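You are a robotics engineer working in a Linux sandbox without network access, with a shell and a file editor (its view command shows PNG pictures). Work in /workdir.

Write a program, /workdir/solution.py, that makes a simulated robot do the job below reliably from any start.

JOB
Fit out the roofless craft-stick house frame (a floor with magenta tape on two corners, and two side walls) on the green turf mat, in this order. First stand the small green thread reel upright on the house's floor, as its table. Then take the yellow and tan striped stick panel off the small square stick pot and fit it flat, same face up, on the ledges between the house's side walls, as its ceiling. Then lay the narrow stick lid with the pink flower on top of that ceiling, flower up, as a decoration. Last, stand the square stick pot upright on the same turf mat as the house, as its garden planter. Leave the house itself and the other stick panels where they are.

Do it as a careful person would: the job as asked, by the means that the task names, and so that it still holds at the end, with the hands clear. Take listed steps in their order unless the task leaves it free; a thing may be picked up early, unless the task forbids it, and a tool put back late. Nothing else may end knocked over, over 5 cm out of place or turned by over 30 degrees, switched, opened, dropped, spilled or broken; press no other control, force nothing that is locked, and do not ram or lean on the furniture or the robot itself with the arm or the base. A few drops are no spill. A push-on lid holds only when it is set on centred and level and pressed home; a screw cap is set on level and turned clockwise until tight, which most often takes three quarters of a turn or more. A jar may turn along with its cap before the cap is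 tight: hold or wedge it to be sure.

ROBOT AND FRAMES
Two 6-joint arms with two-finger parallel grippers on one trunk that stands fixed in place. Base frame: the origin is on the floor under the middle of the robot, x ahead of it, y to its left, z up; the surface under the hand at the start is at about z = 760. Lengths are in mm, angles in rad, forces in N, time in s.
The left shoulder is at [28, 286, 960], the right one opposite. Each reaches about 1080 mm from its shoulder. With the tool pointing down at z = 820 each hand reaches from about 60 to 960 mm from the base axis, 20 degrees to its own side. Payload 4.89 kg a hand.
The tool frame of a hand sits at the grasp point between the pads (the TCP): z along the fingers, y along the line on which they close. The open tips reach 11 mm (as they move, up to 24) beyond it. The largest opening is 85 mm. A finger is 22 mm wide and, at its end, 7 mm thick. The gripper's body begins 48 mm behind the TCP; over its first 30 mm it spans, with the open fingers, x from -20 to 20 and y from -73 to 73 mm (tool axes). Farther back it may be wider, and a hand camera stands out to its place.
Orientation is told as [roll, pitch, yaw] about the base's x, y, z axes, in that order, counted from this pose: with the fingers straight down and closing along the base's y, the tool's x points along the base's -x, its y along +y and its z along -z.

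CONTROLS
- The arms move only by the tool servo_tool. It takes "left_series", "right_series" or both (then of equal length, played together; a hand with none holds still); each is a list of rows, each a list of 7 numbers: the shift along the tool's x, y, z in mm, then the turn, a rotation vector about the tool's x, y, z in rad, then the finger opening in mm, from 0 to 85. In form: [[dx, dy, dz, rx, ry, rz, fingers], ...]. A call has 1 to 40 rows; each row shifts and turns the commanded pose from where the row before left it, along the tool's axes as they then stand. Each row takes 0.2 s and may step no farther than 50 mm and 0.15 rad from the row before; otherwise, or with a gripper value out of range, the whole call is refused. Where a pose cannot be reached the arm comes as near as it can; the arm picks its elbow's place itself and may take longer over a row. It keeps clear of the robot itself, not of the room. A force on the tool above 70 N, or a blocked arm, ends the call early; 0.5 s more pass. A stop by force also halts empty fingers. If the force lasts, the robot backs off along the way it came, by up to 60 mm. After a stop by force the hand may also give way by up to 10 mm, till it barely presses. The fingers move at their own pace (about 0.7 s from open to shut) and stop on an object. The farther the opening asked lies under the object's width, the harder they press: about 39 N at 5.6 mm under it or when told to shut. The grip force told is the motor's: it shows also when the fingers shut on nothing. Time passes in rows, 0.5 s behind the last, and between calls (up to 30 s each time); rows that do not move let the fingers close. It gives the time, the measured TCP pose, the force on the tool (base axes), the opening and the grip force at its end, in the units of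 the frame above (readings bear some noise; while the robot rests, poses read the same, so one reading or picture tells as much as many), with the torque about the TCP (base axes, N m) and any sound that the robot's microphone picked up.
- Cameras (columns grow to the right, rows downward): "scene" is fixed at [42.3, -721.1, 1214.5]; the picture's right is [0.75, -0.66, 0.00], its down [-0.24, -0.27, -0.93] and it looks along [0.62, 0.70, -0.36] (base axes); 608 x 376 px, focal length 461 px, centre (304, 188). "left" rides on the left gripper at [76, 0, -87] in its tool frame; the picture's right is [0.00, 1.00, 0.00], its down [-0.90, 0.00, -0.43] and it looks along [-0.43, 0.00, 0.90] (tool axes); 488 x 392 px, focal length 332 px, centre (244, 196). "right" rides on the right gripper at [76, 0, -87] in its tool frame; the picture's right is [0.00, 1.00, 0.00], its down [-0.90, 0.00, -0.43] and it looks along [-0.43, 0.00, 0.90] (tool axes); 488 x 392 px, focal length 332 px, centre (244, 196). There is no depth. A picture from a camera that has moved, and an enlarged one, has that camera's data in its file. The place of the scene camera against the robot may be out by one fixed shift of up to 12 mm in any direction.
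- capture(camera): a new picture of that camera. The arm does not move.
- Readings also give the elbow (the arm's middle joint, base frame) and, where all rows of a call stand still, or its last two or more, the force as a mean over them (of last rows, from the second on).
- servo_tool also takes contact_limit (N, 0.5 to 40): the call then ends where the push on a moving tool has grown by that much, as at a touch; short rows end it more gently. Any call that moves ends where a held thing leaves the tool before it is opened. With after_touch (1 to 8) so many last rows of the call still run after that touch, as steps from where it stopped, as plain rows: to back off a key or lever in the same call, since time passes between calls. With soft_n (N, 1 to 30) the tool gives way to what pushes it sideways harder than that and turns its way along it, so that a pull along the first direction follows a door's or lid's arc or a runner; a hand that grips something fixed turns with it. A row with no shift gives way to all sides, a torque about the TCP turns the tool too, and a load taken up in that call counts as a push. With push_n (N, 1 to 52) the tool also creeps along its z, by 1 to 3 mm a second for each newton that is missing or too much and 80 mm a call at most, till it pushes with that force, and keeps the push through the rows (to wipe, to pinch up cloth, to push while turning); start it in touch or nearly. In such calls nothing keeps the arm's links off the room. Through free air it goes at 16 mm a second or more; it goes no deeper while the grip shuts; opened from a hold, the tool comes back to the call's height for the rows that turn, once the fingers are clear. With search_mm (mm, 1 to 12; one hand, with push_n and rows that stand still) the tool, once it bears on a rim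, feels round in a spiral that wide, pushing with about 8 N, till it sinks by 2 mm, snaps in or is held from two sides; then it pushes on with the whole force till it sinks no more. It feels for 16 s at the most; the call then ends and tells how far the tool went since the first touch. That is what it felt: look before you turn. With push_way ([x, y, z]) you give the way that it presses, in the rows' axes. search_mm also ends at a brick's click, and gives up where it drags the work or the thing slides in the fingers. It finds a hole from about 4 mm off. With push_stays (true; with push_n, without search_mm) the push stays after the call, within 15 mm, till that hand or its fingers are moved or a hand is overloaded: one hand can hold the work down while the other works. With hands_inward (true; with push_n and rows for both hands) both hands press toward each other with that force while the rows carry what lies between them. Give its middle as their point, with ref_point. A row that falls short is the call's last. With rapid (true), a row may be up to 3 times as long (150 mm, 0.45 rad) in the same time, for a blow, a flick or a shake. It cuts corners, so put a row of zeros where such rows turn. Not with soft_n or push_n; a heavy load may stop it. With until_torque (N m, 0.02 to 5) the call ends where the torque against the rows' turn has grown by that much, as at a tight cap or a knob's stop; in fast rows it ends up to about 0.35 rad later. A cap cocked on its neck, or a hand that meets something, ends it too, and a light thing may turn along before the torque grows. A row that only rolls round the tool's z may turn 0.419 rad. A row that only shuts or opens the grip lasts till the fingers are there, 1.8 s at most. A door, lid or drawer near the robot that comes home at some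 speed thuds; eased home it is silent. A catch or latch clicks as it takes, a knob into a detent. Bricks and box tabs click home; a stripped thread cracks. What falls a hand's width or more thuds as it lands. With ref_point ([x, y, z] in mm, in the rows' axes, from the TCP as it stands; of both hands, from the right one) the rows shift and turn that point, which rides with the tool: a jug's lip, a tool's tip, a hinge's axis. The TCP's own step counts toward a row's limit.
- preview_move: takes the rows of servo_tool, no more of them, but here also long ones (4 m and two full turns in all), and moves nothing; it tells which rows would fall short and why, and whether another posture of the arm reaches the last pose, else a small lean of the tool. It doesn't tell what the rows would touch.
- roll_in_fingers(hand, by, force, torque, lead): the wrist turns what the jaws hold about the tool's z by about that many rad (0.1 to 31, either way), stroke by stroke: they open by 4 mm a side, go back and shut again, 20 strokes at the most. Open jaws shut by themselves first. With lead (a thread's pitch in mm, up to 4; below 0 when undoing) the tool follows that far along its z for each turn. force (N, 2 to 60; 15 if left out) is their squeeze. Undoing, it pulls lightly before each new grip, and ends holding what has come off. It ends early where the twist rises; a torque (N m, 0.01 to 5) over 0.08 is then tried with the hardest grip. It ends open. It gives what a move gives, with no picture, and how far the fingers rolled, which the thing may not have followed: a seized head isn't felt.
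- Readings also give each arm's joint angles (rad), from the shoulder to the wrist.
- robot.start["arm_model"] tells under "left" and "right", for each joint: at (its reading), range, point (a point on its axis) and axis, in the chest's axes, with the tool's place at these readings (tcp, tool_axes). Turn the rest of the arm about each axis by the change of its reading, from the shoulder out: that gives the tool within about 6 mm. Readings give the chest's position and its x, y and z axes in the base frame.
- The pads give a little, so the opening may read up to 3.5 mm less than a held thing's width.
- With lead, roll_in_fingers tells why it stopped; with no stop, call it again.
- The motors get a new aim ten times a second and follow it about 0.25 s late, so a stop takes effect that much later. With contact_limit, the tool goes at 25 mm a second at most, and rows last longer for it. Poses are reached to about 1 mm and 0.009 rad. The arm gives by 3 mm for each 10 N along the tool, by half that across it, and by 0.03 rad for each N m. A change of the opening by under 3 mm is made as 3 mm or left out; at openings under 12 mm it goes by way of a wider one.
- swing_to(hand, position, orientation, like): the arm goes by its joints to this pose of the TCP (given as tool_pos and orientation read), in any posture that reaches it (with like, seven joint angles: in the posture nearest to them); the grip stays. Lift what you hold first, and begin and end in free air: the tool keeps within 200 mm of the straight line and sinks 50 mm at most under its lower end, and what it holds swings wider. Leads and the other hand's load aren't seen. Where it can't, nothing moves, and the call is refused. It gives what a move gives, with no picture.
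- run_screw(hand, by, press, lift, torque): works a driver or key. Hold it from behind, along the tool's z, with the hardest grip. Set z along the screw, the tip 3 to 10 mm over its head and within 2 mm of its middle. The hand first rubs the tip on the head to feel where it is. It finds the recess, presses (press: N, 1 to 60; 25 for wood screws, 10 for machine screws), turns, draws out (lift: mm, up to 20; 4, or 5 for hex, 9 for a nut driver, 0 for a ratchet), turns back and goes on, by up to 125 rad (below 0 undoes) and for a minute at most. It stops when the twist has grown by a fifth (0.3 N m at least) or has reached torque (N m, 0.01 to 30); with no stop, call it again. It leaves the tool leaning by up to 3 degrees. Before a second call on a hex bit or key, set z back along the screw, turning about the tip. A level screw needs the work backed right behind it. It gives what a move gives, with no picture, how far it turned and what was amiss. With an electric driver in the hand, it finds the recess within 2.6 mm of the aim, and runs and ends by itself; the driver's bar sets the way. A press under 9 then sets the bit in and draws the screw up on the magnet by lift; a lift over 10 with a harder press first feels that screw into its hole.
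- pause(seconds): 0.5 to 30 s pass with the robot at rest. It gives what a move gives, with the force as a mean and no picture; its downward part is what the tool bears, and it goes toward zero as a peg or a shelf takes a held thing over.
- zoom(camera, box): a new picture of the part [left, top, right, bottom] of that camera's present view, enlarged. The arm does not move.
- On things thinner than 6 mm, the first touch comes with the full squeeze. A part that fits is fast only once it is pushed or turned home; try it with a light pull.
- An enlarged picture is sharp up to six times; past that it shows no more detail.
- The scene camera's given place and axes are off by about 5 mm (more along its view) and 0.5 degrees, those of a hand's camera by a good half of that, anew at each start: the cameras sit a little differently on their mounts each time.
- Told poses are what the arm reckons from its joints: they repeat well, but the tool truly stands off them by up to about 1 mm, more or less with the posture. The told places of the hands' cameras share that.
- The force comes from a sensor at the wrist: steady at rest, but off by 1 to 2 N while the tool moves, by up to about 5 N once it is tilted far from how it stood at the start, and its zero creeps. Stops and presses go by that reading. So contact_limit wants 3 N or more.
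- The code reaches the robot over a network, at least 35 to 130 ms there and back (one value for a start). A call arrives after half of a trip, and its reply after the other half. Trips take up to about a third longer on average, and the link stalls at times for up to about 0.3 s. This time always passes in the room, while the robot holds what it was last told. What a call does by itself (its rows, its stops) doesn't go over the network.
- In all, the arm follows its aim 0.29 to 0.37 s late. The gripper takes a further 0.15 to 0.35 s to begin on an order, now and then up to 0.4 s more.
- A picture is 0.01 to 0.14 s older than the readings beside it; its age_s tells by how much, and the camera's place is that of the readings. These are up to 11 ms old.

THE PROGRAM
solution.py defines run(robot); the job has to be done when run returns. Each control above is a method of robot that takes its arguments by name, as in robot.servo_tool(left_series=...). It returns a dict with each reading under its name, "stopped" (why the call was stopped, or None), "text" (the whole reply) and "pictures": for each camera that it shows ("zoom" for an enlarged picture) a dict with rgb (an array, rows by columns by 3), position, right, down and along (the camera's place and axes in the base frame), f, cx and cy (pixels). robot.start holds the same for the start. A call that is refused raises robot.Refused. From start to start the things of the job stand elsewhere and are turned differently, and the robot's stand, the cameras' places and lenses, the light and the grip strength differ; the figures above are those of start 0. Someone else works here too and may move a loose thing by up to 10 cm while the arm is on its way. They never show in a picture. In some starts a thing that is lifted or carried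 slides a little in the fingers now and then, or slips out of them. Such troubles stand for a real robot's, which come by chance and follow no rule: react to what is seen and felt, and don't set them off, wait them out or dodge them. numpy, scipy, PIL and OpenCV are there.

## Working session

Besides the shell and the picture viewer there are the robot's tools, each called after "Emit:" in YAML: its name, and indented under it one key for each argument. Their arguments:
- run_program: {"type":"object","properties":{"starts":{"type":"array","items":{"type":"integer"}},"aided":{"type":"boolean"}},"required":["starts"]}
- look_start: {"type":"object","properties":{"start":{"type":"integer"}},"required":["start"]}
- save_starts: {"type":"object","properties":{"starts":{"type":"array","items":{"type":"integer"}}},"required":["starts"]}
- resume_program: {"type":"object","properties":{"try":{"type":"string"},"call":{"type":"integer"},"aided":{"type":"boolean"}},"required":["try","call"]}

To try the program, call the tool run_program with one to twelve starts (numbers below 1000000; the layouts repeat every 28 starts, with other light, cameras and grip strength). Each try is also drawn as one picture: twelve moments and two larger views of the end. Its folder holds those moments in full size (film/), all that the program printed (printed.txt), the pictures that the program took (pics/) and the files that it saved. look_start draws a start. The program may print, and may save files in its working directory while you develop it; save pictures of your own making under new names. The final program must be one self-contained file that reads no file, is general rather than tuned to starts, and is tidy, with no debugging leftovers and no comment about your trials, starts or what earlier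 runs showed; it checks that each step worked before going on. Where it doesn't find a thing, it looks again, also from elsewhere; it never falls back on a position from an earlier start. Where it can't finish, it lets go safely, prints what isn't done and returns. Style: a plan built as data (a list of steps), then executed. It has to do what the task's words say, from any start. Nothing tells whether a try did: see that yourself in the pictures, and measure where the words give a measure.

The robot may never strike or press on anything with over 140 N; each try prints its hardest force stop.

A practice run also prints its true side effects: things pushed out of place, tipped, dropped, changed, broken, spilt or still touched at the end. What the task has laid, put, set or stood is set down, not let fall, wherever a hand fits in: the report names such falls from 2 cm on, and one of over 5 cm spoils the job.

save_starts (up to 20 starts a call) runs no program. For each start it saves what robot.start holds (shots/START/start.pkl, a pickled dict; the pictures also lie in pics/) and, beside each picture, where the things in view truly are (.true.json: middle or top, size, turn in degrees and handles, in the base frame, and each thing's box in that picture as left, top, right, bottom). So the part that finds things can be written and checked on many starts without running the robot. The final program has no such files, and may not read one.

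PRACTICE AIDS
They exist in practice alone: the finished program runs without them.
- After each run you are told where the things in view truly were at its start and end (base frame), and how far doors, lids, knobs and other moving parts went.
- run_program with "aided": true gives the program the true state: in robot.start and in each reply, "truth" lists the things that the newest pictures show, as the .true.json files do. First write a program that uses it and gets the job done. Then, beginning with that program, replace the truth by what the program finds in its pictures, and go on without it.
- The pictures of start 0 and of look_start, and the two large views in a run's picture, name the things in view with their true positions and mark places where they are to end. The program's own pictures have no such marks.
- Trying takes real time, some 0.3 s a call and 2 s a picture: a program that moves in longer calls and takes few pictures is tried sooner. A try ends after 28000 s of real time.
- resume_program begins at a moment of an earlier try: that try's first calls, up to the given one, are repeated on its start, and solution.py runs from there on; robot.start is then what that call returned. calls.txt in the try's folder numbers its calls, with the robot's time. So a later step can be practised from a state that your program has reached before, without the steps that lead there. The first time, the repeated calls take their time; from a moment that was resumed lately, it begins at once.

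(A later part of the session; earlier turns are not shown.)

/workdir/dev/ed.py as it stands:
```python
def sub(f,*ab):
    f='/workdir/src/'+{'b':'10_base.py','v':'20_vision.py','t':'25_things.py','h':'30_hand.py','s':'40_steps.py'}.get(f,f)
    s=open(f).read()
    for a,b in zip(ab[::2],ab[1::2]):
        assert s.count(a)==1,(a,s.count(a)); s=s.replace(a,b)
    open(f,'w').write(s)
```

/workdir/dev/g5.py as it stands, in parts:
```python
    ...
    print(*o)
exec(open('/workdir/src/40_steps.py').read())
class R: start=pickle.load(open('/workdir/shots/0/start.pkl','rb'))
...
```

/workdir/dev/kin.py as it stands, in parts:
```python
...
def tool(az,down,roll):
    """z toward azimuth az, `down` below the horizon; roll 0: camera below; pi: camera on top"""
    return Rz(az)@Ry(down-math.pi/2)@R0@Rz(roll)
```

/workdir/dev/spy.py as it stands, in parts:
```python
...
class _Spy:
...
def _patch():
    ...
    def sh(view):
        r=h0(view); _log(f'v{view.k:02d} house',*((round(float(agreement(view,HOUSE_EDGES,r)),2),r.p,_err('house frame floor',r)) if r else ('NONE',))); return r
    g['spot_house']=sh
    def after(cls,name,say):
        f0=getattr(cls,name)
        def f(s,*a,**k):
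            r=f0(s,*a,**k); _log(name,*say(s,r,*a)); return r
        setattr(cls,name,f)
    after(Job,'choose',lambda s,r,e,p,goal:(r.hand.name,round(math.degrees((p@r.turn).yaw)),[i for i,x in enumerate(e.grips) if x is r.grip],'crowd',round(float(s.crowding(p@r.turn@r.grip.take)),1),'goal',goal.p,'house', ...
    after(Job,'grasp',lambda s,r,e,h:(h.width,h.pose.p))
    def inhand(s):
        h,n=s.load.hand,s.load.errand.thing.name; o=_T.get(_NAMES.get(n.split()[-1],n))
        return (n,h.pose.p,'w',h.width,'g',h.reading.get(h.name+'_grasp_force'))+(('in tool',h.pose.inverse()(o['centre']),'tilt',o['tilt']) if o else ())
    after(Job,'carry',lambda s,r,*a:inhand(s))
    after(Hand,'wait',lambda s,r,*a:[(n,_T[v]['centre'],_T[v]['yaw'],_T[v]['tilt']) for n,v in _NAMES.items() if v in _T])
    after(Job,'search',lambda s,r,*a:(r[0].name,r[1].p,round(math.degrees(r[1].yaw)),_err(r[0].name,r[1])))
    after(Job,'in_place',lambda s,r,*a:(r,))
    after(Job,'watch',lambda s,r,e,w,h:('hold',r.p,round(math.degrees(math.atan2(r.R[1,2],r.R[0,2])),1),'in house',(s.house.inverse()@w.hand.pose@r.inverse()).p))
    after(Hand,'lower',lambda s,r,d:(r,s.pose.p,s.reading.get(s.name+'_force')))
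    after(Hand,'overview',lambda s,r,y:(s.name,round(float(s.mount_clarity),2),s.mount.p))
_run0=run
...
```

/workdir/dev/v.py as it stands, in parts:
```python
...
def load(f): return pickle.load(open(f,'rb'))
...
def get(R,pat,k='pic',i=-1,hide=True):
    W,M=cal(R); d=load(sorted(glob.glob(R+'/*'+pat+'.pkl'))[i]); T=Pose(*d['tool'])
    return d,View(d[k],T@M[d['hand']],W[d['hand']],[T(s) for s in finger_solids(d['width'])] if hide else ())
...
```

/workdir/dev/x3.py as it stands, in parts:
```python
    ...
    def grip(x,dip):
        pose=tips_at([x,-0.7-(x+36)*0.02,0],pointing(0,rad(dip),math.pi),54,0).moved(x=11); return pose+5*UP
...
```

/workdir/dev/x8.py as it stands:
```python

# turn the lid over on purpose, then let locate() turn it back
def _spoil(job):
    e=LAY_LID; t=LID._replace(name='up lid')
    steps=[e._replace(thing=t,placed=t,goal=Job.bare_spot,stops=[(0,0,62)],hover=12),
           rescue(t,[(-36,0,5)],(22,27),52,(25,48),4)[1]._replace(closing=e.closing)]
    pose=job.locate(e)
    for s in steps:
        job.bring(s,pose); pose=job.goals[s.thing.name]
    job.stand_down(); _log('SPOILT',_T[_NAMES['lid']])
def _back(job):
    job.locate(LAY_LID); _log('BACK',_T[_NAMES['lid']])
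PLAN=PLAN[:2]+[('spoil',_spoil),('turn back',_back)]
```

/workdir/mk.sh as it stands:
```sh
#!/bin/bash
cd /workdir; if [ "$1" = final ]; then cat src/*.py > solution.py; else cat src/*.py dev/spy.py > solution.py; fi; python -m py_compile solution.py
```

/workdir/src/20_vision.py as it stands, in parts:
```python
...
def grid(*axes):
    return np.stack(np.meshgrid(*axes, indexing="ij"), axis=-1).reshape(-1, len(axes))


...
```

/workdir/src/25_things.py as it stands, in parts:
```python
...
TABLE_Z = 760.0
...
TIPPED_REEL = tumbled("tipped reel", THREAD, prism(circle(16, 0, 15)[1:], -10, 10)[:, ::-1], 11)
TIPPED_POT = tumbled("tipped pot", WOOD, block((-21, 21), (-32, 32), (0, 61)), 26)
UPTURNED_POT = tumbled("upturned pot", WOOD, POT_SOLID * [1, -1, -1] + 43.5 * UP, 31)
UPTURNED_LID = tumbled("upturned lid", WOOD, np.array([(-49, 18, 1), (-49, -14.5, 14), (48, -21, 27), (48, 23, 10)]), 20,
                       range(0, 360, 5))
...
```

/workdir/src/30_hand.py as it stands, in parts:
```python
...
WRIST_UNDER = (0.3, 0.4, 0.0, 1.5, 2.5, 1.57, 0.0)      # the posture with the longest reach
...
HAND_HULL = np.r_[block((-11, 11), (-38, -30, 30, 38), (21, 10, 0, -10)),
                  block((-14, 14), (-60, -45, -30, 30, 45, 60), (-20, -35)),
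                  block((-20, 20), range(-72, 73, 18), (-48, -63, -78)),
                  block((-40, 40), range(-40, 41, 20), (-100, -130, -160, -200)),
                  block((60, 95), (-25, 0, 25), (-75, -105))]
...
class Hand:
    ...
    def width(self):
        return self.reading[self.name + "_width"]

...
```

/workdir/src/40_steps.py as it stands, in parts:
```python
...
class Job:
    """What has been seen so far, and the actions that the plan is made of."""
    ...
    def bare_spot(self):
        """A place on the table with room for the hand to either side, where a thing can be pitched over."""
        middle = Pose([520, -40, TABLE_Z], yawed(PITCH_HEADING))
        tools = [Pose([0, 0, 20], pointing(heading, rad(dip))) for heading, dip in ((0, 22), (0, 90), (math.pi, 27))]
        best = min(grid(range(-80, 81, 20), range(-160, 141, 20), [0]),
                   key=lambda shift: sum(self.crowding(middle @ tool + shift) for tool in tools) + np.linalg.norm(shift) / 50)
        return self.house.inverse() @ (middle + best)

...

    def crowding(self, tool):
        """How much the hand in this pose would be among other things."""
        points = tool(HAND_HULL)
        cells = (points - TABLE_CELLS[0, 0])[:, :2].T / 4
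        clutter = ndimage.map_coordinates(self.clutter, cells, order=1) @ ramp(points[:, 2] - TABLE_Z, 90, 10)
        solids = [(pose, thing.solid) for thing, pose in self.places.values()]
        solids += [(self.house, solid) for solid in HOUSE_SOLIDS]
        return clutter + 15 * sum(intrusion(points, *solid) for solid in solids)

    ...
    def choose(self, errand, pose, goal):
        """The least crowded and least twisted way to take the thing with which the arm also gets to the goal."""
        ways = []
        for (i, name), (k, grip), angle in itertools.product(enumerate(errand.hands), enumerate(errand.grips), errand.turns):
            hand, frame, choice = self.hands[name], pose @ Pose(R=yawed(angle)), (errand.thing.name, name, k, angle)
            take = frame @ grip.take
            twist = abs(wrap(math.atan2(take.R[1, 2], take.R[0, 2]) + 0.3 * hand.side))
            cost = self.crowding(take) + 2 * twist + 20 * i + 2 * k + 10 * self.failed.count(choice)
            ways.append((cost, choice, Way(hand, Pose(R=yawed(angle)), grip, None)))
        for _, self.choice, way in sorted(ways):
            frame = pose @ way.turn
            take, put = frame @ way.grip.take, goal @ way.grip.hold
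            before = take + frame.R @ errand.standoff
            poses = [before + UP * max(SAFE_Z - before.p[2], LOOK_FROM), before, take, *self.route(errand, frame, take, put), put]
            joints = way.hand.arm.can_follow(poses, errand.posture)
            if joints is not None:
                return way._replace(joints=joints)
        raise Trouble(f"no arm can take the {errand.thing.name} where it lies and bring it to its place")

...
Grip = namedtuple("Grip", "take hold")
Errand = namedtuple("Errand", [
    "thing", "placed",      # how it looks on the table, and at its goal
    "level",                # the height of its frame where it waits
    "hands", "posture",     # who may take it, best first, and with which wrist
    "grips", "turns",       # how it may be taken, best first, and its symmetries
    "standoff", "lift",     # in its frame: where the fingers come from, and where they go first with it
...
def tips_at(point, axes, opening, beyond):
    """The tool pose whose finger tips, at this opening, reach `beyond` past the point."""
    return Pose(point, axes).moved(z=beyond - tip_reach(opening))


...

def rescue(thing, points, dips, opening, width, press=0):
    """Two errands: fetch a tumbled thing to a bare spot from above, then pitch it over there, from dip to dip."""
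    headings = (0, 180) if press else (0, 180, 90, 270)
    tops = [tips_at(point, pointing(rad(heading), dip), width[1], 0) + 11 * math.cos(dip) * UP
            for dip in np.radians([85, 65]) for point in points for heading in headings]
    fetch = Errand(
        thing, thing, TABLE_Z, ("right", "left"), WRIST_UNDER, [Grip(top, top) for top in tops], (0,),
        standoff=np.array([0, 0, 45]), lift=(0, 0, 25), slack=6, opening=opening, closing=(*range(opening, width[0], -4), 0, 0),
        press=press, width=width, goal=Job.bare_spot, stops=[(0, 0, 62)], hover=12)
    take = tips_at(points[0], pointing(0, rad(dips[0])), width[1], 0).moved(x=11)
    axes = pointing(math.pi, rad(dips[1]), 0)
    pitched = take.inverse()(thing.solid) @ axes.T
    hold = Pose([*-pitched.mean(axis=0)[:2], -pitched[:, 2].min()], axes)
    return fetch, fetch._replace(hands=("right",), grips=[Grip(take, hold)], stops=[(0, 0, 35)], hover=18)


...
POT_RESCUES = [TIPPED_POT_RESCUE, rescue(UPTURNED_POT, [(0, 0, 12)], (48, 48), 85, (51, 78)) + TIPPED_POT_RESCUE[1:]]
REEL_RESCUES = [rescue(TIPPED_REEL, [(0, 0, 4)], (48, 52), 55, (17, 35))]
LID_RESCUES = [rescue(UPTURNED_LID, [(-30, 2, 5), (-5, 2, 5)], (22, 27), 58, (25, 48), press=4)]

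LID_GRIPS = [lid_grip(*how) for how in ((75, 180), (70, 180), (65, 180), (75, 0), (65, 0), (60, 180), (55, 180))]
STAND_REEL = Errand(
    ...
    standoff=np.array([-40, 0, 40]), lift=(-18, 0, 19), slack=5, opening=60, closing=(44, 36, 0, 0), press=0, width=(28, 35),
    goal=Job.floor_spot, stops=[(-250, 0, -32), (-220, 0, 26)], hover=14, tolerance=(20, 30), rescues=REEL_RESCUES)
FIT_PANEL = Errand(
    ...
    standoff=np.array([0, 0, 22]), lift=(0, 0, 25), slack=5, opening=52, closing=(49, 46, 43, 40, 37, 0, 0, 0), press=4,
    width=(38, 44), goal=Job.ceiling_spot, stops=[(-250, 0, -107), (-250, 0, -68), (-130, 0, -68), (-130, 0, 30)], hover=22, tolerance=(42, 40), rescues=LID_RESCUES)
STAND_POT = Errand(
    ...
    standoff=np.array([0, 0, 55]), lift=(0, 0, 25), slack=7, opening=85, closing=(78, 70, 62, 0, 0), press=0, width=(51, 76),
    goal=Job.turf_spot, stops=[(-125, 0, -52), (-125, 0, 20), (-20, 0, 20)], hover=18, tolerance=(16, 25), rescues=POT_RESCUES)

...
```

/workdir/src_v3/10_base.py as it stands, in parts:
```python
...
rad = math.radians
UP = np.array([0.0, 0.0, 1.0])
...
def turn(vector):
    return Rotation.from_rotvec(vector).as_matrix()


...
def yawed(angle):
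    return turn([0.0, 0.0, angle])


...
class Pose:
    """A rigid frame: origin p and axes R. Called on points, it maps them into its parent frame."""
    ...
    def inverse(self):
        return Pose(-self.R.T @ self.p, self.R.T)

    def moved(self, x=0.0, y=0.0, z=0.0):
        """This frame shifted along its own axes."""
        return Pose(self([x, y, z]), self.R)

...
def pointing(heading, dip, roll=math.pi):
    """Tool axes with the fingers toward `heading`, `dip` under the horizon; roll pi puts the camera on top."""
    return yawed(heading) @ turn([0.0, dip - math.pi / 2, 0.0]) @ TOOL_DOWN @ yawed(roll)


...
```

```bash
cd /workdir && grep -n "SPOILT" runs/034_start3/log.txt | cut -c1-400; awk '/SPOILT/{f=1} f' runs/034_start3/log.txt | grep -v overview | head -32 | cut -c1-220
```

```text
41:[ 54  97.4] SPOILT {'name': 'flower lid', 'centre': [486.0, -55.0, 760.0], 'size': [104.0, 54.0, 26.0], 'yaw': 119.0, 'tilt': 157, 'foot_top_z': [732.0, 789.0]}
[ 54  97.4] SPOILT {'name': 'flower lid', 'centre': [486.0, -55.0, 760.0], 'size': [104.0, 54.0, 26.0], 'yaw': 119.0, 'tilt': 157, 'foot_top_z': [732.0, 789.0]}
[ 59 106.3] swing left [ 500.  540. 1080.]
[ 66 116.5] v15 upturned lid [0.72, 0.26] [484.4 -59.6 760. ] 123 true [486.0, -55.0, 760.0] 119.0 tilt 157
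[ 66 116.5] v16 upturned lid [0.67] [483.1 -56.9 760. ] 124 true [486.0, -55.0, 760.0] 119.0 tilt 157
[ 70 126.5] v18 upturned lid [0.87] [485.1 -58.  760. ] 125 true [486.0, -55.0, 760.0] 119.0 tilt 157
[ 70 126.5] search upturned lid [485.1 -58.  760. ] 125 true [486.0, -55.0, 760.0] 119.0 tilt 157
[ 70 126.5] choose right 125 [0] crowd 2.0 goal [480.  80. 760.] house err [0.  0.7 0.9] 0.1 tilt None
[ 74 131.9] v19 upturned lid [0.8, 0.8] [485.8 -58.  760. ] 125 true [486.0, -55.0, 760.0] 119.0 tilt 157
[ 74 131.9] v19 upturned lid [0.8] [485.8 -58.  760. ] 125 true [486.0, -55.0, 760.0] 119.0 tilt 157
[ 76 133.8] v20 upturned lid [0.8, 0.8] [485.1 -57.7 760. ] 125 true [486.0, -55.0, 760.0] 119.0 tilt 157
[ 76 133.8] v20 upturned lid [0.8] [485.1 -57.7 760. ] 125 true [486.0, -55.0, 760.0] 119.0 tilt 157
[ 78 136.5] v21 upturned lid [0.72, 0.66] [484.9 -58.8 760. ] 126 true [486.0, -55.0, 760.0] 119.0 tilt 157
[ 78 136.5] v21 upturned lid [0.72] [484.9 -58.8 760. ] 126 true [486.0, -55.0, 760.0] 119.0 tilt 157
[ 79 138.6] lower True [501.8 -85.6 780.2] [0.6, 0.6, 1.3]
Could not turn back: the fingers did not close on the upturned lid as they should
Could not turn back: the lid is not to be seen
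Could not turn back: the lid is not to be seen
Could not turn back: the lid is not to be seen
Could not turn back: the lid is not to be seen
Could not turn back: the lid is not to be seen
Not done: turn back
```

```bash
cd /workdir && cat dev/crop.py | head -30; sed -n 78,84p runs/034_start3/calls.txt | cut -c1-250; python - <<'EOF'
import pickle,glob
for r in ('034_start2','034_start3','034_start4','034_start5'):
    last=None
    for f in sorted(glob.glob(f'/workdir/runs/{r}/v*.pkl')):
        o=pickle.load(open(f,'rb'))['truth'].get('flower lid')
        s=(o['centre'],o['yaw'],o['tilt']) if o else None
        if s!=last: print(r,f[-7:],s)
        last=s
EOF
```

```text
"""crop.py out half cols run:name:v1,v2 ..."""
exec(open('/workdir/dev/v.py').read())
N={'reel':'green thread reel','lid':'flower lid','panel':'striped stick panel','pot':'square stick pot'}
ims=[]; half=float(sys.argv[2])
for a in sys.argv[4:]:
    R,n,vs=a.split(':')
    fs=[f'runs/{R}/v{int(k):02d}.pkl' for k in vs.split(',')] if vs[0]!='>' else sorted(glob.glob(f'runs/{R}/v*.pkl'),key=lambda f:int(f.split('/v')[-1][:-4]))[int(vs[1:].split('+')[0]):][:int(vs.split('+')[1])]
    for f in fs:
        d,v=getv(f); o=d['truth'][N[n]]; c=np.array(o['centre']); u=v.project(c); h=half/v.pixel_size(c)
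        H,W=d['pic']['rgb'].shape[:2]
        if not(0<u[0]<W and 0<u[1]<H): continue
        M=np.array([[h/125,0,u[0]-h],[0,h/125,u[1]-h]])
        i=cv2.warpAffine(np.ascontiguousarray(d['pic']['rgb'][...,::-1]),M,(250,250),flags=cv2.WARP_INVERSE_MAP|cv2.INTER_CUBIC)
        cv2.putText(i,f[5:-4].replace('_start','_')+f" t{o['tilt']} y{o['yaw']:.0f}",(3,12),0,0.4,(0,0,255),1); ims.append(i)
mont(ims,int(sys.argv[3]),sys.argv[1])
78 136.5 s capture
79 138.6 s servo_tool
80 151.7 s servo_tool
81 153.7 s servo_tool
82 155.6 s servo_tool
83 156.8 s servo_tool
84 159.9 s servo_tool
034_start2 v01.pkl ([629.0, -315.0, 773.0], -160.0, 0)
034_start2 v10.pkl ([518.0, -42.0, 773.0], -58.0, 0)
034_start2 v13.pkl ([517.0, -40.0, 773.0], -57.0, 0)
034_start2 v22.pkl ([517.0, -202.0, 773.0], -59.0, 0)
034_start2 v25.pkl ([529.0, -246.0, 760.0], 121.0, 157)
034_start2 v34.pkl ([535.0, -242.0, 780.0], 127.0, 90)
034_start3 v01.pkl ([446.0, -347.0, 773.0], -130.0, 0)
034_start3 v10.pkl ([478.0, -22.0, 773.0], -59.0, 0)
034_start3 v13.pkl ([486.0, -55.0, 760.0], 119.0, 157)
034_start3 v22.pkl ([491.0, -52.0, 780.0], 125.0, 90)
034_start4 v01.pkl ([427.0, -227.0, 773.0], 162.0, 0)
034_start4 v10.pkl ([457.0, -63.0, 773.0], -59.0, 0)
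034_start4 v13.pkl ([458.0, -113.0, 760.0], 128.0, 157)
034_start4 v22.pkl ([464.0, -108.0, 780.0], 134.0, 90)
034_start5 v01.pkl ([552.0, -316.0, 773.0], 92.0, 0)
034_start5 v10.pkl ([517.0, -3.0, 773.0], -58.0, 0)
034_start5 v13.pkl ([524.0, -33.0, 760.0], 115.0, 157)
034_start5 v22.pkl ([531.0, -29.0, 780.0], 121.0, 90)
```

```bash
cd /workdir && python dev/crop.py view/a.png 75 4 034_start3:lid:18,19,20,21,22,23 034_start5:lid:21,22
```

```text
(no output)
```

View /workdir/view/a.png

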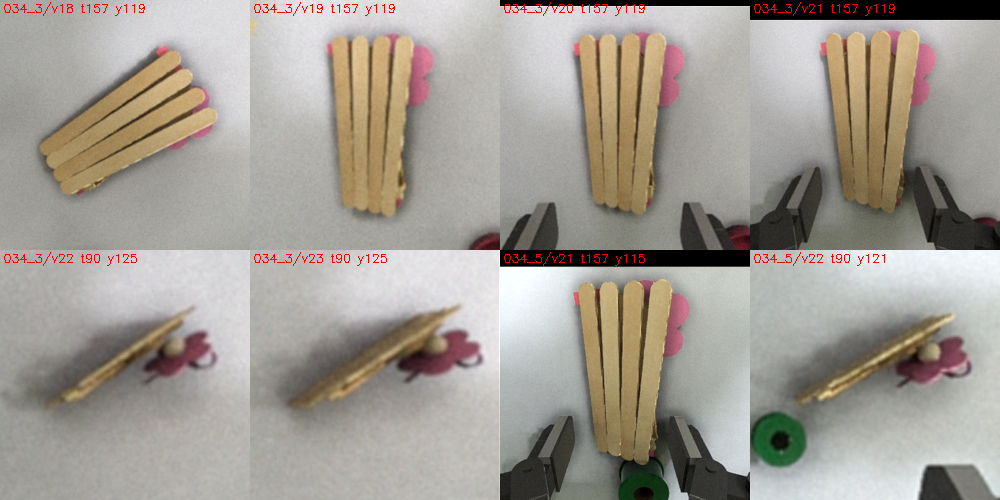

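```bash
cd /workdir && cat > /tmp/e2.py <<'EOF'
exec(open('/workdir/dev/ed.py').read())
s=open('/workdir/src/40_steps.py').read()
a=s.index('def rescue(thing, points'); b=s.index('LID_GRIPS = [')
new='''def fetch(thing, point, opening, width, headings=(0, 180, 90, 270)):
    """The errand that brings a tumbled thing to a bare spot, taken from above with the tips at this point of it."""
    tops = [tips_at(point, pointing(rad(heading), dip), width[1], 0) + 11 * math.cos(dip) * UP
            for dip in np.radians([85, 65]) for heading in headings]
    return Errand(
        thing, thing, TABLE_Z, ("right", "left"), WRIST_UNDER, [Grip(top, top) for top in tops], (0,),
        standoff=np.array([0, 0, 45]), lift=(0, 0, 25), slack=6,
        opening=opening, closing=(*range(opening, width[0], -4), 0, 0), press=0, width=width,
        goal=Job.bare_spot, stops=[(0, 0, 62)], hover=12)


def pitch_over(thing, point, opening, width, dips):
    """Two errands: fetch the thing, then take it from one side and set it down from the other, a quarter turned."""
    first = fetch(thing, point, opening, width)
    take = tips_at(point, pointing(0, rad(dips[0])), width[1], 0).moved(x=11)
    axes = pointing(math.pi, rad(dips[1]), 0)
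    pitched = take.inverse()(thing.solid) @ axes.T
    hold = Pose([*-pitched.mean(axis=0)[:2], -pitched[:, 2].min()], axes)
    return [first, first._replace(hands=("right",), grips=[Grip(take, hold)], stops=[(0, 0, 35)], hover=18)]


def roll_lid_over():
    """The shutting fingers roll an upturned lid up on its edge; it is set down leaning toward its bare side."""
    errand = fetch(UPTURNED_LID, (-30, 2, 1), 58, (1, 16), headings=(0, 180))
    leans = [Pose(R=yawed(angle) @ turn([rad(-40), 0, 0])) for angle in (math.pi, 0)]
    grips = [Grip(grip.take, lean @ grip.hold) for grip in errand.grips for lean in leans]
    return [errand._replace(grips=grips, press=4, hover=22)]


TIPPED_POT_RESCUE = pitch_over(TIPPED_POT, (0, 0, 24), 85, (38, 78), dips=(48, 48))
UPTURNED_POT_RESCUE = pitch_over(UPTURNED_POT, (0, 0, 12), 85, (51, 78), dips=(48, 48)) + TIPPED_POT_RESCUE[1:]
TIPPED_REEL_RESCUE = pitch_over(TIPPED_REEL, (0, 0, 4), 55, (17, 35), dips=(48, 52))

'''
s=s[:a]+new+s[b:]
s=s.replace('rescues=REEL_RESCUES','rescues=[TIPPED_REEL_RESCUE]').replace('rescues=LID_RESCUES','rescues=[roll_lid_over()]').replace('rescues=POT_RESCUES','rescues=[TIPPED_POT_RESCUE, UPTURNED_POT_RESCUE]')
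open('/workdir/src/40_steps.py','w').write(s)
sub('../dev/x8.py',"rescue(t,[(-36,0,5)],(22,27),52,(25,48),4)[1]._replace(closing=e.closing)","pitch_over(t,(-36,0,5),52,(25,48),(22,27))[1]._replace(closing=e.closing,press=4)")
sub('../dev/spy.py',"    after(Hand,'overview'","    after(Hand,'fingers',lambda s,r,*a:(r,s.width)) if 0 else None\n    after(Hand,'overview'")
EOF
python /tmp/e2.py && sed -i 's/ if 0 else None//' dev/spy.py && cat dev/ff.sh && grep -n "RESCUE\|rescue" dev/*.py | cut -c1-170; bash dev/exp.sh dev/x8.py
```

```text
(python dev/fake2.py $1 $(seq 0 13) > /tmp/a.txt 2>&1 &  python dev/fake2.py $1 $(seq 14 27) > /tmp/b.txt 2>&1; wait); cat /tmp/a.txt /tmp/b.txt | cut -c1-420
dev/fake2.py:89:    if R.seed>=100 and e.rescues and n not in R.moved:
dev/fake2.py:90:        R.moved.add(n); s.places.pop(n,None); t=R.shape[n]=e.rescues[R.rng.integers(len(e.rescues))][0].thing
dev/x7.py:6:    if e.rescues and n not in _done:
dev/x7.py:8:        steps={'reel':lambda:rescue(t,[(0,0,3)],(48,52),55,(17,35)),'lid':lambda:rescue(t,[(-36,0,5)],(22,27),52,(25,48),4),
dev/x7.py:9:               'pot':lambda:rescue(t,[(0,0,12)],(48,48),85,(51,78))+(TIPPED_POT_RESCUE[1:] if job.house.p[0]<900 else ())}[n]()
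```

Emit:
run_program:
  starts: [3,4,5,6]
  aided: true

```text
start 3: the program ran to its end; ended at 206 s after 106 calls; force stops 0; side effects: none; picture: runs/035_start3/film.png
truly, at the start (base frame, mm): green thread reel middle [630.0, -132.0, 770.0], turned 153.0 degrees; house frame floor top [895.0, 38.0, 857.0], turned -86.0 degrees; striped stick panel middle [602.0, 180.0, 807.0], turned -90.0 degrees; house frame ledges top [895.0, 38.0, 928.0], turned -86.0 degrees; flower lid middle [446.0, -347.0, 773.0], turned -130.0 degrees; top of the striped panel top [602.0, 180.0, 809.0], turned -90.0 degrees; square stick pot middle [601.0, 180.0, 783.0], turned -90.0 degrees; green turf mat middle [878.0, 13.0, 833.0], turned -90.0 degrees; roof panel middle [972.0, -191.0, 895.0], turned -109.0 degrees; white tape liner middle [785.0, -293.0, 832.0], its own corners [[791.0, -269.0, 831.0], [749.0, -342.0, 829.0], [768.0, -327.0, 831.0], [827.0, -255.0, 837.0]], 100% lying open; white tape liner middle [821.0, -259.0, 834.0], its own corners [[791.0, -222.0, 834.0], [841.0, -301.0, 830.0], [851.0, -296.0, 833.0], [815.0, -234.0, 839.0]], 100% lying open; white tape liner middle [837.0, -218.0, 838.0], its own corners [[837.0, -184.0, 837.0], [820.0, -246.0, 836.0], [842.0, -229.0, 838.0], [843.0, -182.0, 838.0]], 100% lying open; craft stick middle [845.0, -241.0, 831.0], turned -40.0 degrees; white tape liner middle [838.0, -294.0, 831.0], its own corners [[834.0, -286.0, 831.0], [816.0, -312.0, 831.0], [865.0, -292.0, 832.0], [866.0, -282.0, 830.0]], 100% lying open; bead box lid middle [856.0, -331.0, 857.0], turned to -0.0 degrees (shut 0.0, open 150.0); craft stick middle [855.0, -202.0, 840.0], turned -168.0 degrees
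truly, at the end (base frame, mm): green thread reel middle [630.0, -132.0, 770.0], turned 153.0 degrees; house frame floor top [895.0, 38.0, 857.0], turned -86.0 degrees; striped stick panel middle [602.0, 180.0, 807.0], turned -90.0 degrees; house frame ledges top [895.0, 38.0, 928.0], turned -86.0 degrees; flower lid middle [470.0, 73.0, 773.0], turned 129.0 degrees; top of the striped panel top [602.0, 180.0, 809.0], turned -90.0 degrees; square stick pot middle [601.0, 180.0, 783.0], turned -90.0 degrees; green turf mat middle [878.0, 13.0, 833.0], turned -90.0 degrees; roof panel middle [972.0, -191.0, 895.0], turned -109.0 degrees; purple tape piece middle [519.0, -651.0, 764.0], turned -95.0 degrees; purple tape piece middle [521.0, -677.0, 764.0], turned -86.0 degrees; tape board middle [550.0, -690.0, 761.0], turned -90.0 degrees; purple tape piece middle [518.0, -703.0, 764.0], turned -92.0 degrees; wood chip middle [625.0, -655.0, 761.0], turned -140.0 degrees; wood chip middle [660.0, -620.0, 761.0], turned -70.0 degrees; purple tape piece middle [520.0, -729.0, 764.0], turned -83.0 degrees
truly, parts that move: bead box lid turns from 0 (shut) to 150 (open) degrees: -0 at the start, -0 to -0 on the way, -0 at the end
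All four things are in their places.

start 4: the program ran to its end; ended at 461 s after 261 calls; force stops 0; side effects: none; picture: runs/035_start4/film.png
truly, at the start (base frame, mm): green thread reel middle [446.0, 259.0, 770.0], turned 94.0 degrees; house frame floor top [845.0, 88.0, 857.0], turned -85.0 degrees; striped stick panel middle [552.0, 230.0, 807.0], turned -90.0 degrees; house frame ledges top [845.0, 88.0, 928.0], turned -85.0 degrees; flower lid middle [427.0, -227.0, 773.0], turned 162.0 degrees; top of the striped panel top [552.0, 230.0, 809.0], turned -90.0 degrees; square stick pot middle [551.0, 230.0, 783.0], turned -90.0 degrees; green turf mat middle [828.0, 63.0, 833.0], turned -90.0 degrees; roof panel middle [922.0, -141.0, 895.0], turned -109.0 degrees; pen stand with a star middle [709.0, 392.0, 802.0], turned -114.0 degrees; braided stick pot middle [803.0, 443.0, 887.0], turned -90.0 degrees; olive lattice basket middle [840.0, 395.0, 857.0], turned -122.0 degrees; skewer panel middle [847.0, 207.0, 840.0], turned -83.0 degrees; pink-lined stick pot middle [864.0, 423.0, 883.0], turned -90.0 degrees; maroon bottle cap middle [550.0, -30.0, 766.0], turned -90.0 degrees; wood chip middle [710.0, 30.0, 838.0], turned -115.0 degrees
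truly, at the end (base frame, mm): green thread reel middle [446.0, 259.0, 770.0], turned 94.0 degrees; house frame floor top [845.0, 88.0, 857.0], turned -85.0 degrees; striped stick panel middle [552.0, 230.0, 807.0], turned -90.0 degrees; house frame ledges top [845.0, 88.0, 928.0], turned -85.0 degrees; flower lid middle [539.0, -63.0, 773.0], turned 154.0 degrees; top of the striped panel top [552.0, 230.0, 809.0], turned -90.0 degrees; square stick pot middle [551.0, 230.0, 783.0], turned -90.0 degrees; green turf mat middle [828.0, 63.0, 833.0], turned -90.0 degrees; roof panel middle [922.0, -141.0, 895.0], turned -109.0 degrees; purple tape piece middle [469.0, -601.0, 764.0], turned -95.0 degrees; purple tape piece middle [471.0, -627.0, 764.0], turned -86.0 degrees; tape board middle [500.0, -640.0, 761.0], turned -90.0 degrees; purple tape piece middle [468.0, -653.0, 764.0], turned -92.0 degrees; wood chip middle [610.0, -570.0, 761.0], turned -70.0 degrees; purple tape piece middle [470.0, -679.0, 764.0], turned -83.0 degrees; braided stick pot middle [803.0, 443.0, 887.0], turned -90.0 degrees
truly, parts that move: bead box lid turns from 0 (shut) to 150 (open) degrees: -0 at the start, -0 to -0 on the way, -0 at the end
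Could not turn back: the fingers did not close on the upturned lid as they should
Could not turn back: the fingers did not close on the upturned lid as they should
Could not turn back: the fingers did not close on the upturned lid as they should
Could not turn back: the fingers did not close on the upturned lid as they should
Could not turn back: the fingers did not close on the upturned lid as they should
All four things are in their places.

start 5: the program ran to its end; ended at 212 s after 114 calls; force stops 0; side effects: none; picture: runs/035_start5/film.png
truly, at the start (base frame, mm): green thread reel middle [570.0, -88.0, 770.0], turned 56.0 degrees; house frame floor top [945.0, 38.0, 857.0], turned -86.0 degrees; striped stick panel middle [652.0, 180.0, 807.0], turned -90.0 degrees; house frame ledges top [945.0, 38.0, 928.0], turned -86.0 degrees; flower lid middle [552.0, -316.0, 773.0], turned 92.0 degrees; top of the striped panel top [652.0, 180.0, 809.0], turned -90.0 degrees; square stick pot middle [651.0, 180.0, 783.0], turned -90.0 degrees; green turf mat middle [928.0, 13.0, 833.0], turned -90.0 degrees; roof panel middle [1022.0, -191.0, 895.0], turned -109.0 degrees; maroon bottle cap middle [650.0, -80.0, 766.0], turned -90.0 degrees; white tape liner middle [835.0, -293.0, 832.0], its own corners [[841.0, -269.0, 831.0], [799.0, -342.0, 829.0], [818.0, -327.0, 831.0], [877.0, -255.0, 837.0]], 100% lying open
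truly, at the end (base frame, mm): green thread reel middle [576.0, -90.0, 770.0], turned 53.0 degrees; house frame floor top [945.0, 38.0, 857.0], turned -86.0 degrees; striped stick panel middle [652.0, 180.0, 807.0], turned -90.0 degrees; house frame ledges top [945.0, 38.0, 928.0], turned -86.0 degrees; flower lid middle [481.0, -206.0, 773.0], turned 121.0 degrees; top of the striped panel top [652.0, 180.0, 809.0], turned -90.0 degrees; square stick pot middle [651.0, 180.0, 783.0], turned -90.0 degrees; green turf mat middle [928.0, 13.0, 833.0], turned -90.0 degrees; roof panel middle [1022.0, -191.0, 895.0], turned -109.0 degrees; purple tape piece middle [569.0, -651.0, 764.0], turned -95.0 degrees; purple tape piece middle [571.0, -677.0, 764.0], turned -86.0 degrees; purple tape piece middle [568.0, -703.0, 764.0], turned -92.0 degrees; tape board middle [600.0, -690.0, 761.0], turned -90.0 degrees; purple tape piece middle [570.0, -729.0, 764.0], turned -83.0 degrees; wood chip middle [710.0, -620.0, 761.0], turned -70.0 degrees; wood chip middle [465.0, -775.0, 761.0], turned -30.0 degrees
truly, parts that move: bead box lid turns from 0 (shut) to 150 (open) degrees: -0 at the start, -0 to -0 on the way, -0 at the end
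Could not turn back: the right arm has no straight way to its next pose
All four things are in their places.

start 6: the program ran to its end; ended at 197 s after 108 calls; force stops 0; side effects: none; picture: runs/035_start6/film.png
truly, at the start (base frame, mm): green thread reel middle [345.0, 65.0, 770.0], turned -166.0 degrees; house frame floor top [845.0, 38.0, 857.0], turned -86.0 degrees; striped stick panel middle [552.0, 180.0, 807.0], turned -90.0 degrees; house frame ledges top [845.0, 38.0, 928.0], turned -86.0 degrees; flower lid middle [463.0, -10.0, 773.0], turned -44.0 degrees; top of the striped panel top [552.0, 180.0, 809.0], turned -90.0 degrees; square stick pot middle [551.0, 180.0, 783.0], turned -90.0 degrees; green turf mat middle [828.0, 13.0, 833.0], turned -90.0 degrees; roof panel middle [922.0, -191.0, 895.0], turned -109.0 degrees; maroon bottle cap middle [550.0, -80.0, 766.0], turned -90.0 degrees; white tape liner middle [787.0, -218.0, 838.0], its own corners [[787.0, -184.0, 837.0], [770.0, -246.0, 836.0], [792.0, -229.0, 838.0], [793.0, -182.0, 838.0]], 100% lying open; craft stick middle [810.0, -114.0, 841.0], turned -132.0 degrees; wood chip middle [800.0, -60.0, 838.0], turned -15.0 degrees; white tape liner middle [735.0, -293.0, 832.0], its own corners [[741.0, -269.0, 831.0], [699.0, -342.0, 829.0], [718.0, -327.0, 831.0], [777.0, -255.0, 837.0]], 100% lying open; wide tape roll middle [835.0, -103.0, 865.0], turned -90.0 degrees; craft stick middle [802.0, -191.0, 838.0], turned -81.0 degrees
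truly, at the end (base frame, mm): green thread reel middle [345.0, 65.0, 770.0], turned -166.0 degrees; house frame floor top [845.0, 38.0, 857.0], turned -86.0 degrees; striped stick panel middle [552.0, 180.0, 807.0], turned -90.0 degrees; house frame ledges top [845.0, 38.0, 928.0], turned -86.0 degrees; flower lid middle [451.0, -3.0, 773.0], turned 132.0 degrees; top of the striped panel top [552.0, 180.0, 809.0], turned -90.0 degrees; square stick pot middle [551.0, 180.0, 783.0], turned -90.0 degrees; green turf mat middle [828.0, 13.0, 833.0], turned -90.0 degrees; roof panel middle [922.0, -191.0, 895.0], turned -109.0 degrees; purple tape piece middle [469.0, -651.0, 764.0], turned -95.0 degrees; purple tape piece middle [471.0, -677.0, 764.0], turned -86.0 degrees; wood chip middle [610.0, -620.0, 761.0], turned -70.0 degrees; wood chip middle [575.0, -655.0, 761.0], turned -140.0 degrees; tape board middle [500.0, -690.0, 761.0], turned -90.0 degrees; purple tape piece middle [468.0, -703.0, 764.0], turned -92.0 degrees; purple tape piece middle [470.0, -729.0, 764.0], turned -83.0 degrees
truly, parts that move: bead box lid turns from 0 (shut) to 150 (open) degrees: -0 at the start, -0 to -0 on the way, -0 at the end
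All four things are in their places.
```

```bash
cd /workdir && for s in 3 4 5 6; do echo == $s; awk '/SPOILT/{f=1} f' runs/035_start$s/log.txt | grep -E "choose|fingers|lower|Could|BACK|search|STOP|carry" | cut -c1-170 | head -$([ $s = 4 ] && echo 30 || echo 16); done
```

```text
== 3
[ 54  99.3] SPOILT {'name': 'flower lid', 'centre': [487.0, -55.0, 760.0], 'size': [104.0, 54.0, 26.0], 'yaw': 111.0, 'tilt': 157, 'foot_top_z': [732.0, 789.0]}
[ 70 127.4] search upturned lid [485.6 -57.1 760. ] 118 true [487.0, -55.0, 760.0] 111.0 tilt 157
[ 70 127.4] choose right 118 [0] crowd 2.0 goal [480.  80. 760.] house err [-0.2  1.4  1.4] -0.0 tilt None
[ 79 139.1] lower True [499.2 -86.2 780.2] [0.7, 0.7, 1.3]
[ 80 163.9] fingers True 5.2
[ 81 165.0] carry upturned lid [498.7 -86.6 809.1] w 5.2 g 3.4 in tool [32.  10.1  7.9] tilt 89
[ 82 166.1] carry upturned lid [498.7 -86.5 840.9] w 5.2 g 3.7 in tool [31.9 10.   7.7] tilt 89
[ 83 168.1] carry upturned lid [476.3  42.8 840.9] w 5.2 g 4.1 in tool [31.8 10.8  7.8] tilt 49
[ 84 169.4] carry upturned lid [477.2  43.4 800.7] w 5.2 g 3.6 in tool [31.7 10.1  7. ] tilt 49
[ 85 172.9] lower True [477.3  43.4 784.1] [0.9, -0.4, -0.1]
[ 86 174.3] fingers True 16.4
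[103 199.6] search lid [467.9  70.5 760. ] 122 err [ 0.3 -0.5  0. ] -1.2 tilt 0
[103 199.6] BACK {'name': 'flower lid', 'centre': [470.0, 73.0, 773.0], 'size': [104.0, 54.0, 26.0], 'yaw': 129.0, 'tilt': 0, 'foot_top_z': [760.0, 786.0]}
== 4
[ 60 102.1] SPOILT {'name': 'flower lid', 'centre': [462.0, -109.0, 760.0], 'size': [104.0, 54.0, 26.0], 'yaw': 128.0, 'tilt': 157, 'foot_top_z': [732.0, 789.0]}
[ 76 128.7] search upturned lid [ 463.4 -111.7  760. ] 134 true [462.0, -109.0, 760.0] 128.0 tilt 157
[ 76 128.7] choose right 134 [0] crowd 1.9 goal [560. -40. 760.] house err [-1.2  0.6  0.1] 0.3 tilt None
[ 85 139.8] lower True [ 484.8 -136.2  780.3] [0.0, 0.3, 1.0]
[ 86 142.3] STOP servo_tool stopped in row 6 (right hand): the held thing left the tool; the commanded pose is now the measured one [484.4, -136.8, 783.8] [-0.2, 0.6, -0.
[ 86 142.3] fingers False 38.1
[ 87 148.8] fingers True 5.5
[ 88 149.9] carry upturned lid [ 485.  -137.1  808.4] w 5.5 g 20.9 in tool [35.8  9.7  8.4] tilt 89
[ 89 151.0] carry upturned lid [ 485.2 -136.9  839.9] w 5.5 g 21.2 in tool [35.2 10.2  7.9] tilt 89
[ 90 153.3] carry upturned lid [555.9 -76.3 840.5] w 5.2 g 21.6 in tool [35.7  9.7  8. ] tilt 49
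[ 91 154.6] carry upturned lid [556.7 -77.2 800.2] w 5.5 g 22.0 in tool [35.5 10.   7.8] tilt 49
[ 92 156.9] lower True [556.9 -77.  792.3] [0.2, 1.1, 0.1]
[ 93 158.4] fingers True 16.6
[111 187.2] search upturned lid [541.7 -63.8 760. ] 131 true [537.0, -65.0, 780.0] 136.0 tilt 20
[111 187.2] choose right 131 [0] crowd 2.9 goal [ 440. -100.  760.] house err [-1.2  0.6  0.1] 0.3 tilt None
[120 198.6] lower True [561.1 -88.9 780.3] [-0.1, 0.2, 1.5]
[121 200.4] STOP servo_tool stopped in row 3 (right hand): the held thing left the tool; the commanded pose is now the measured one [561.5, -88.9, 782.4] [0.4, 0.6, 0.7] 
[121 200.4] fingers False 50.3
[122 204.7] fingers True 40.3
[123 206.8] fingers True 57.7
Could not turn back: the fingers did not close on the upturned lid as they should
[141 239.3] search upturned lid [541.5 -63.4 760. ] 135 true [538.0, -65.0, 780.0] 139.0 tilt 19
[141 239.3] choose right 135 [1] crowd 3.0 goal [ 440. -120.  760.] house err [-1.2  0.6  0.1] 0.3 tilt None
[150 251.3] lower True [563.6 -87.6 780.3] [0.0, 0.1, 0.9]
[151 256.0] fingers True 40.3
[152 257.7] fingers True 58.1
Could not turn back: the fingers did not close on the upturned lid as they should
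[170 288.6] search upturned lid [541.  -62.8 760. ] 137 true [538.0, -64.0, 780.0] 142.0 tilt 19
[170 288.6] choose right 137 [2] crowd 4.6 goal [ 440. -120.  760.] house err [-1.2  0.6  0.1] 0.3 tilt None
[179 302.6] lower True [560.8 -83.2 780.4] [0.5, 0.0, 0.7]
== 5
[ 60 104.9] SPOILT {'name': 'flower lid', 'centre': [531.0, -39.0, 760.0], 'size': [104.0, 54.0, 26.0], 'yaw': 105.0, 'tilt': 157, 'foot_top_z': [732.0, 789.0]}
[ 76 134.4] search upturned lid [530.1 -40.9 760. ] 112 true [531.0, -39.0, 760.0] 105.0 tilt 157
[ 76 134.4] choose right 112 [6] crowd 19.7 goal [ 500. -200.  760.] house err [-0.5  1.4  2.2] 0.4 tilt None
[ 85 148.7] lower True [536.2 -59.9 783.2] [-0.1, 0.5, 1.1]
[ 86 160.8] fingers True 8.1
[ 87 162.0] carry upturned lid [535.1 -59.9 810.5] w 8.1 g 25.9 in tool [-21.7  -7.9  -1.8] tilt 89
[ 88 163.1] carry upturned lid [535.5 -59.9 841.4] w 8.1 g 25.9 in tool [-21.5  -8.4  -1.8] tilt 89
[ 89 165.8] carry upturned lid [ 491.  -226.6  841.6] w 8.1 g 25.9 in tool [-21.2  -7.6  -1.9] tilt 49
[ 90 167.2] carry upturned lid [ 491.1 -226.5  801.8] w 8.1 g 25.9 in tool [-21.2  -7.4  -1.8] tilt 49
[ 91 170.3] lower True [ 491.1 -226.1  787.2] [0.1, 1.8, 0.2]
[ 92 171.8] fingers True 20.0
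Could not turn back: the right arm has no straight way to its next pose
[111 206.2] search lid [ 479.6 -207.7  760. ] 114 err [ 1.3 -0.1  0. ] -0.5 tilt 0
[111 206.2] BACK {'name': 'flower lid', 'centre': [481.0, -206.0, 773.0], 'size': [104.0, 54.0, 26.0], 'yaw': 121.0, 'tilt': 0, 'foot_top_z': [760.0, 786.0]}
== 6
[ 54  97.0] SPOILT {'name': 'flower lid', 'centre': [465.0, -207.0, 760.0], 'size': [104.0, 54.0, 26.0], 'yaw': 111.0, 'tilt': 157, 'foot_top_z': [732.0, 789.0]}
[ 70 123.4] search upturned lid [ 463.6 -209.4  760. ] 118 true [465.0, -207.0, 760.0] 111.0 tilt 157
[ 70 123.4] choose right 118 [0] crowd 2.0 goal [460.  -0. 760.] house err [-1.8 -0.1  1.2] 0.3 tilt None
[ 79 135.4] lower True [ 477.  -238.6  780.3] [0.0, -0.3, 0.8]
[ 80 137.7] STOP servo_tool stopped in row 4 (right hand): the held thing left the tool; the commanded pose is now the measured one [477.7, -238.5, 782.9] [0.3, -0.2, 0.1
[ 80 137.7] fingers False 45.6
[ 81 144.7] fingers True 5.7
[ 82 145.9] carry upturned lid [ 477.7 -238.2  809.2] w 5.7 g 31.6 in tool [35.2  9.6  8. ] tilt 89
[ 83 147.1] carry upturned lid [ 477.6 -238.4  840. ] w 5.7 g 31.6 in tool [35.4  9.8  7.8] tilt 88
[ 84 150.1] carry upturned lid [457.1 -36.8 840.5] w 5.7 g 31.1 in tool [34.9 10.   8.1] tilt 48
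[ 85 151.4] carry upturned lid [457.4 -36.7 800.8] w 5.7 g 31.4 in tool [35.  10.2  7.4] tilt 48
[ 86 155.0] lower True [457.1 -36.8 783.6] [0.6, -1.0, 1.6]
[ 87 156.6] fingers True 17.3
[105 189.4] search lid [448.3  -4.5 760. ] 125 err [-0.4  0.5  0. ] -0.6 tilt 0
[105 189.4] BACK {'name': 'flower lid', 'centre': [451.0, -3.0, 773.0], 'size': [104.0, 54.0, 26.0], 'yaw': 132.0, 'tilt': 0, 'foot_top_z': [760.0, 786.0]}
```

```bash
cd /workdir && cp -r src src_v4 && cat > /tmp/e3.py <<'EOF'
exec(open('/workdir/dev/ed.py').read())
sub('s','''        tools = [Pose([0, 0, 20], pointing(heading, rad(dip))) for heading, dip in ((0, 22), (0, 90), (math.pi, 27))]
        best = min(grid(range(-80, 81, 20), range(-160, 141, 20), [0]),
                   key=lambda shift: sum(self.crowding(middle @ tool + shift) for tool in tools) + np.linalg.norm(shift) / 50)
''','''        hands = [Pose(20 * UP, pointing(0, rad(dip)))(HAND_HULL) for dip in (45, 90, 135)]
        needed = middle(np.concatenate([*hands, grid(range(-50, 51, 10), range(-50, 51, 10), [0])]))
        best = min(grid(range(-80, 81, 20), range(-160, 141, 20), [0]),
                   key=lambda shift: self.crowding(needed + shift) + np.linalg.norm(shift) / 50)
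''','''    def crowding(self, tool):
        """How much the hand in this pose would be among other things."""
        points = tool(HAND_HULL)
''','''    def crowding(self, points):
        """How much these points lie among other things."""
''','cost = self.crowding(take) +','cost = self.crowding(take(HAND_HULL)) +',
'(-30, 2, 1), 58, (1, 16)','(-30, 2, 3), 58, (1, 44)')
sub('../dev/spy.py','s.crowding(p@r.turn@r.grip.take)','s.crowding((p@r.turn@r.grip.take)(HAND_HULL))')
EOF
python /tmp/e3.py; grep -n "crowding" dev/fake2.py; awk 'length>120{print FILENAME": "FNR": "length}' src/*.py; ./mk.sh final; bash dev/ff.sh 100 | head -20
```

```text
src/25_things.py: 68: 121
src/25_things.py: 76: 124
src/30_hand.py: 226: 123
src/40_steps.py: 120: 121
src/40_steps.py: 175: 125
src/40_steps.py: 185: 130
src/40_steps.py: 260: 131
src/40_steps.py: 342: 122
src/40_steps.py: 414: 125
src/40_steps.py: 415: 123
src/40_steps.py: 418: 130
src/40_steps.py: 423: 171
src/40_steps.py: 426: 125
src/40_steps.py: 427: 156
EXC AssertionError() ['approach', 'travel', 'cross', 'swing', 'swing_to']
0 1122 <treel [-324 -27 -97]> <ulid [-408 -149 -97]> ['lay the lid on the ceiling: the right arm has no straight way to its next pose'] | table/lid -20 [557. -57. 776.]
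1 4819 <treel [-231  16 -97]> <ulid [-100  45 -20]> ['lay the lid on the ceiling: the lid does not come to lie the right way up', 'lay the lid on the ceiling: the right arm has no straight way to its next pose', 'lay the lid on the ceiling; stand the pot on the turf mat'] | mat/lid -2 [797.  43. 859.] | table/lid -20 [ 449. -113.  777.]
EXC AssertionError() ['approach', 'travel', 'cross', 'swing', 'swing_to']
2 1905 <treel [-374 175 -97]> <ulid [-309 -266 -97]> ['lay the lid on the ceiling: the lid does not come to lie the right way up', 'lay the lid on the ceiling: the right arm has no straight way to its next pose'] | table/lid -20 [517. -77. 776.]
3 4568 <treel [-220 -131 -97]> <ulid [-238 -122 -97]> ['lay the lid on the ceiling: the right arm has no straight way to its next pose', 'lay the lid on the ceiling: the lid does not come to lie the right way up', 'lay the lid on the ceiling; stand the pot on the turf mat'] | table/lid -20 [499. -64. 777.]
EXC AssertionError() ['approach', 'travel', 'cross', 'swing', 'swing_to']
4 884 <treel [-262 -14 -97]> <ulid [-298 -51 -97]> ['lay the lid on the ceiling: the right arm has no straight way to its next pose'] | table/lid -20 [437. -97. 776.]
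EXC AssertionError() ['approach', 'travel', 'cross', 'swing', 'swing_to']
5 1909 <treel [-200  19 -97]> <ulid [-308 -124 -97]> ['lay the lid on the ceiling: the lid does not come to lie the right way up', 'lay the lid on the ceiling: the right arm has no straight way to its next pose'] | cap/lid -1 [638. -79. 794.] | table/lid -20 [517. -77. 776.]
6 2253 <treel [-221 -28 -97]> <ulid [-260 -35 -97]> ['lay the lid on the ceiling: the lid does not come to lie the right way up', 'lay the lid on the ceiling: the right arm has no straight way to its next pose', 'lay the lid on the ceiling: no arm can take the upturned lid where it lies and bring it to its place', 'lay the lid on the ceiling; stand the pot on the turf mat'] | table/lid -20 [557. -17. 776.]
7 4817 <treel [-118  63 -20]> <ulid [-263 -185 -97]> ['lay the lid on the ceiling: the lid does not come to lie the right way up', 'lay the lid on the ceiling: the right arm has no straight way to its next pose', 'lay the lid on the ceiling; stand the pot on the turf mat'] | table/lid -20 [ 449. -113.  777.]
8 2309 <treel [-302 -16 -97]> <ulid [-282 -153 -97]> ['lay the lid on the ceiling: the lid does not come to lie the right way up', 'lay the lid on the ceiling: the right arm has no straight way to its next pose', 'lay the lid on the ceiling: no arm can take the upturned lid where it lies and bring it to its place', 'lay the lid on the ceiling; stand the pot on the turf mat'] | table/lid -20 [437. -57. 776.]
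9 4884 <treel [-269  1 -97]> <ulid [-257 -148 -97]> ['lay the lid on the ceiling: the lid does not come to lie the right way up', 'lay the lid on the ceiling: the right arm has no straight way to its next pose', 'lay the lid on the ceiling; stand the pot on the turf mat'] | table/lid -20 [ 449. -113.  777.]
EXC AssertionError() ['approach', 'travel', 'cross', 'swing', 'swing_to']
10 2059 <treel [-108  89 -20]> <ulid [-264 -30 -97]> ["stand the reel on the house's floor: the left arm has no straight way to its next pose", 'lay the lid on the ceiling: the lid does not come to lie the right way up', 'lay the lid on the ceiling: the right arm has no straight way to its next pose'] | table/lid -20 [517. -77. 776.]
EXC AssertionError() ['approach', 'travel', 'cross', 'swing', 'swing_to']
11 1892 <treel [-341 -81 -97]> <ulid [-289 -251 -97]> ['lay the lid on the ceiling: the lid does not come to lie the right way up', 'lay the lid on the ceiling: the right arm has no straight way to its next pose'] | table/lid -20 [517. -77. 776.]
EXC AssertionError() ['approach', 'travel', 'cross', 'swing', 'swing_to']
12 1934 <treel [-104 -27 -20]> <ulid [-336 -172 -97]> ['lay the lid on the ceiling: the lid does not come to lie the right way up', 'lay the lid on the ceiling: the right arm has no straight way to its next pose'] | table/lid -20 [517. -77. 776.]
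```

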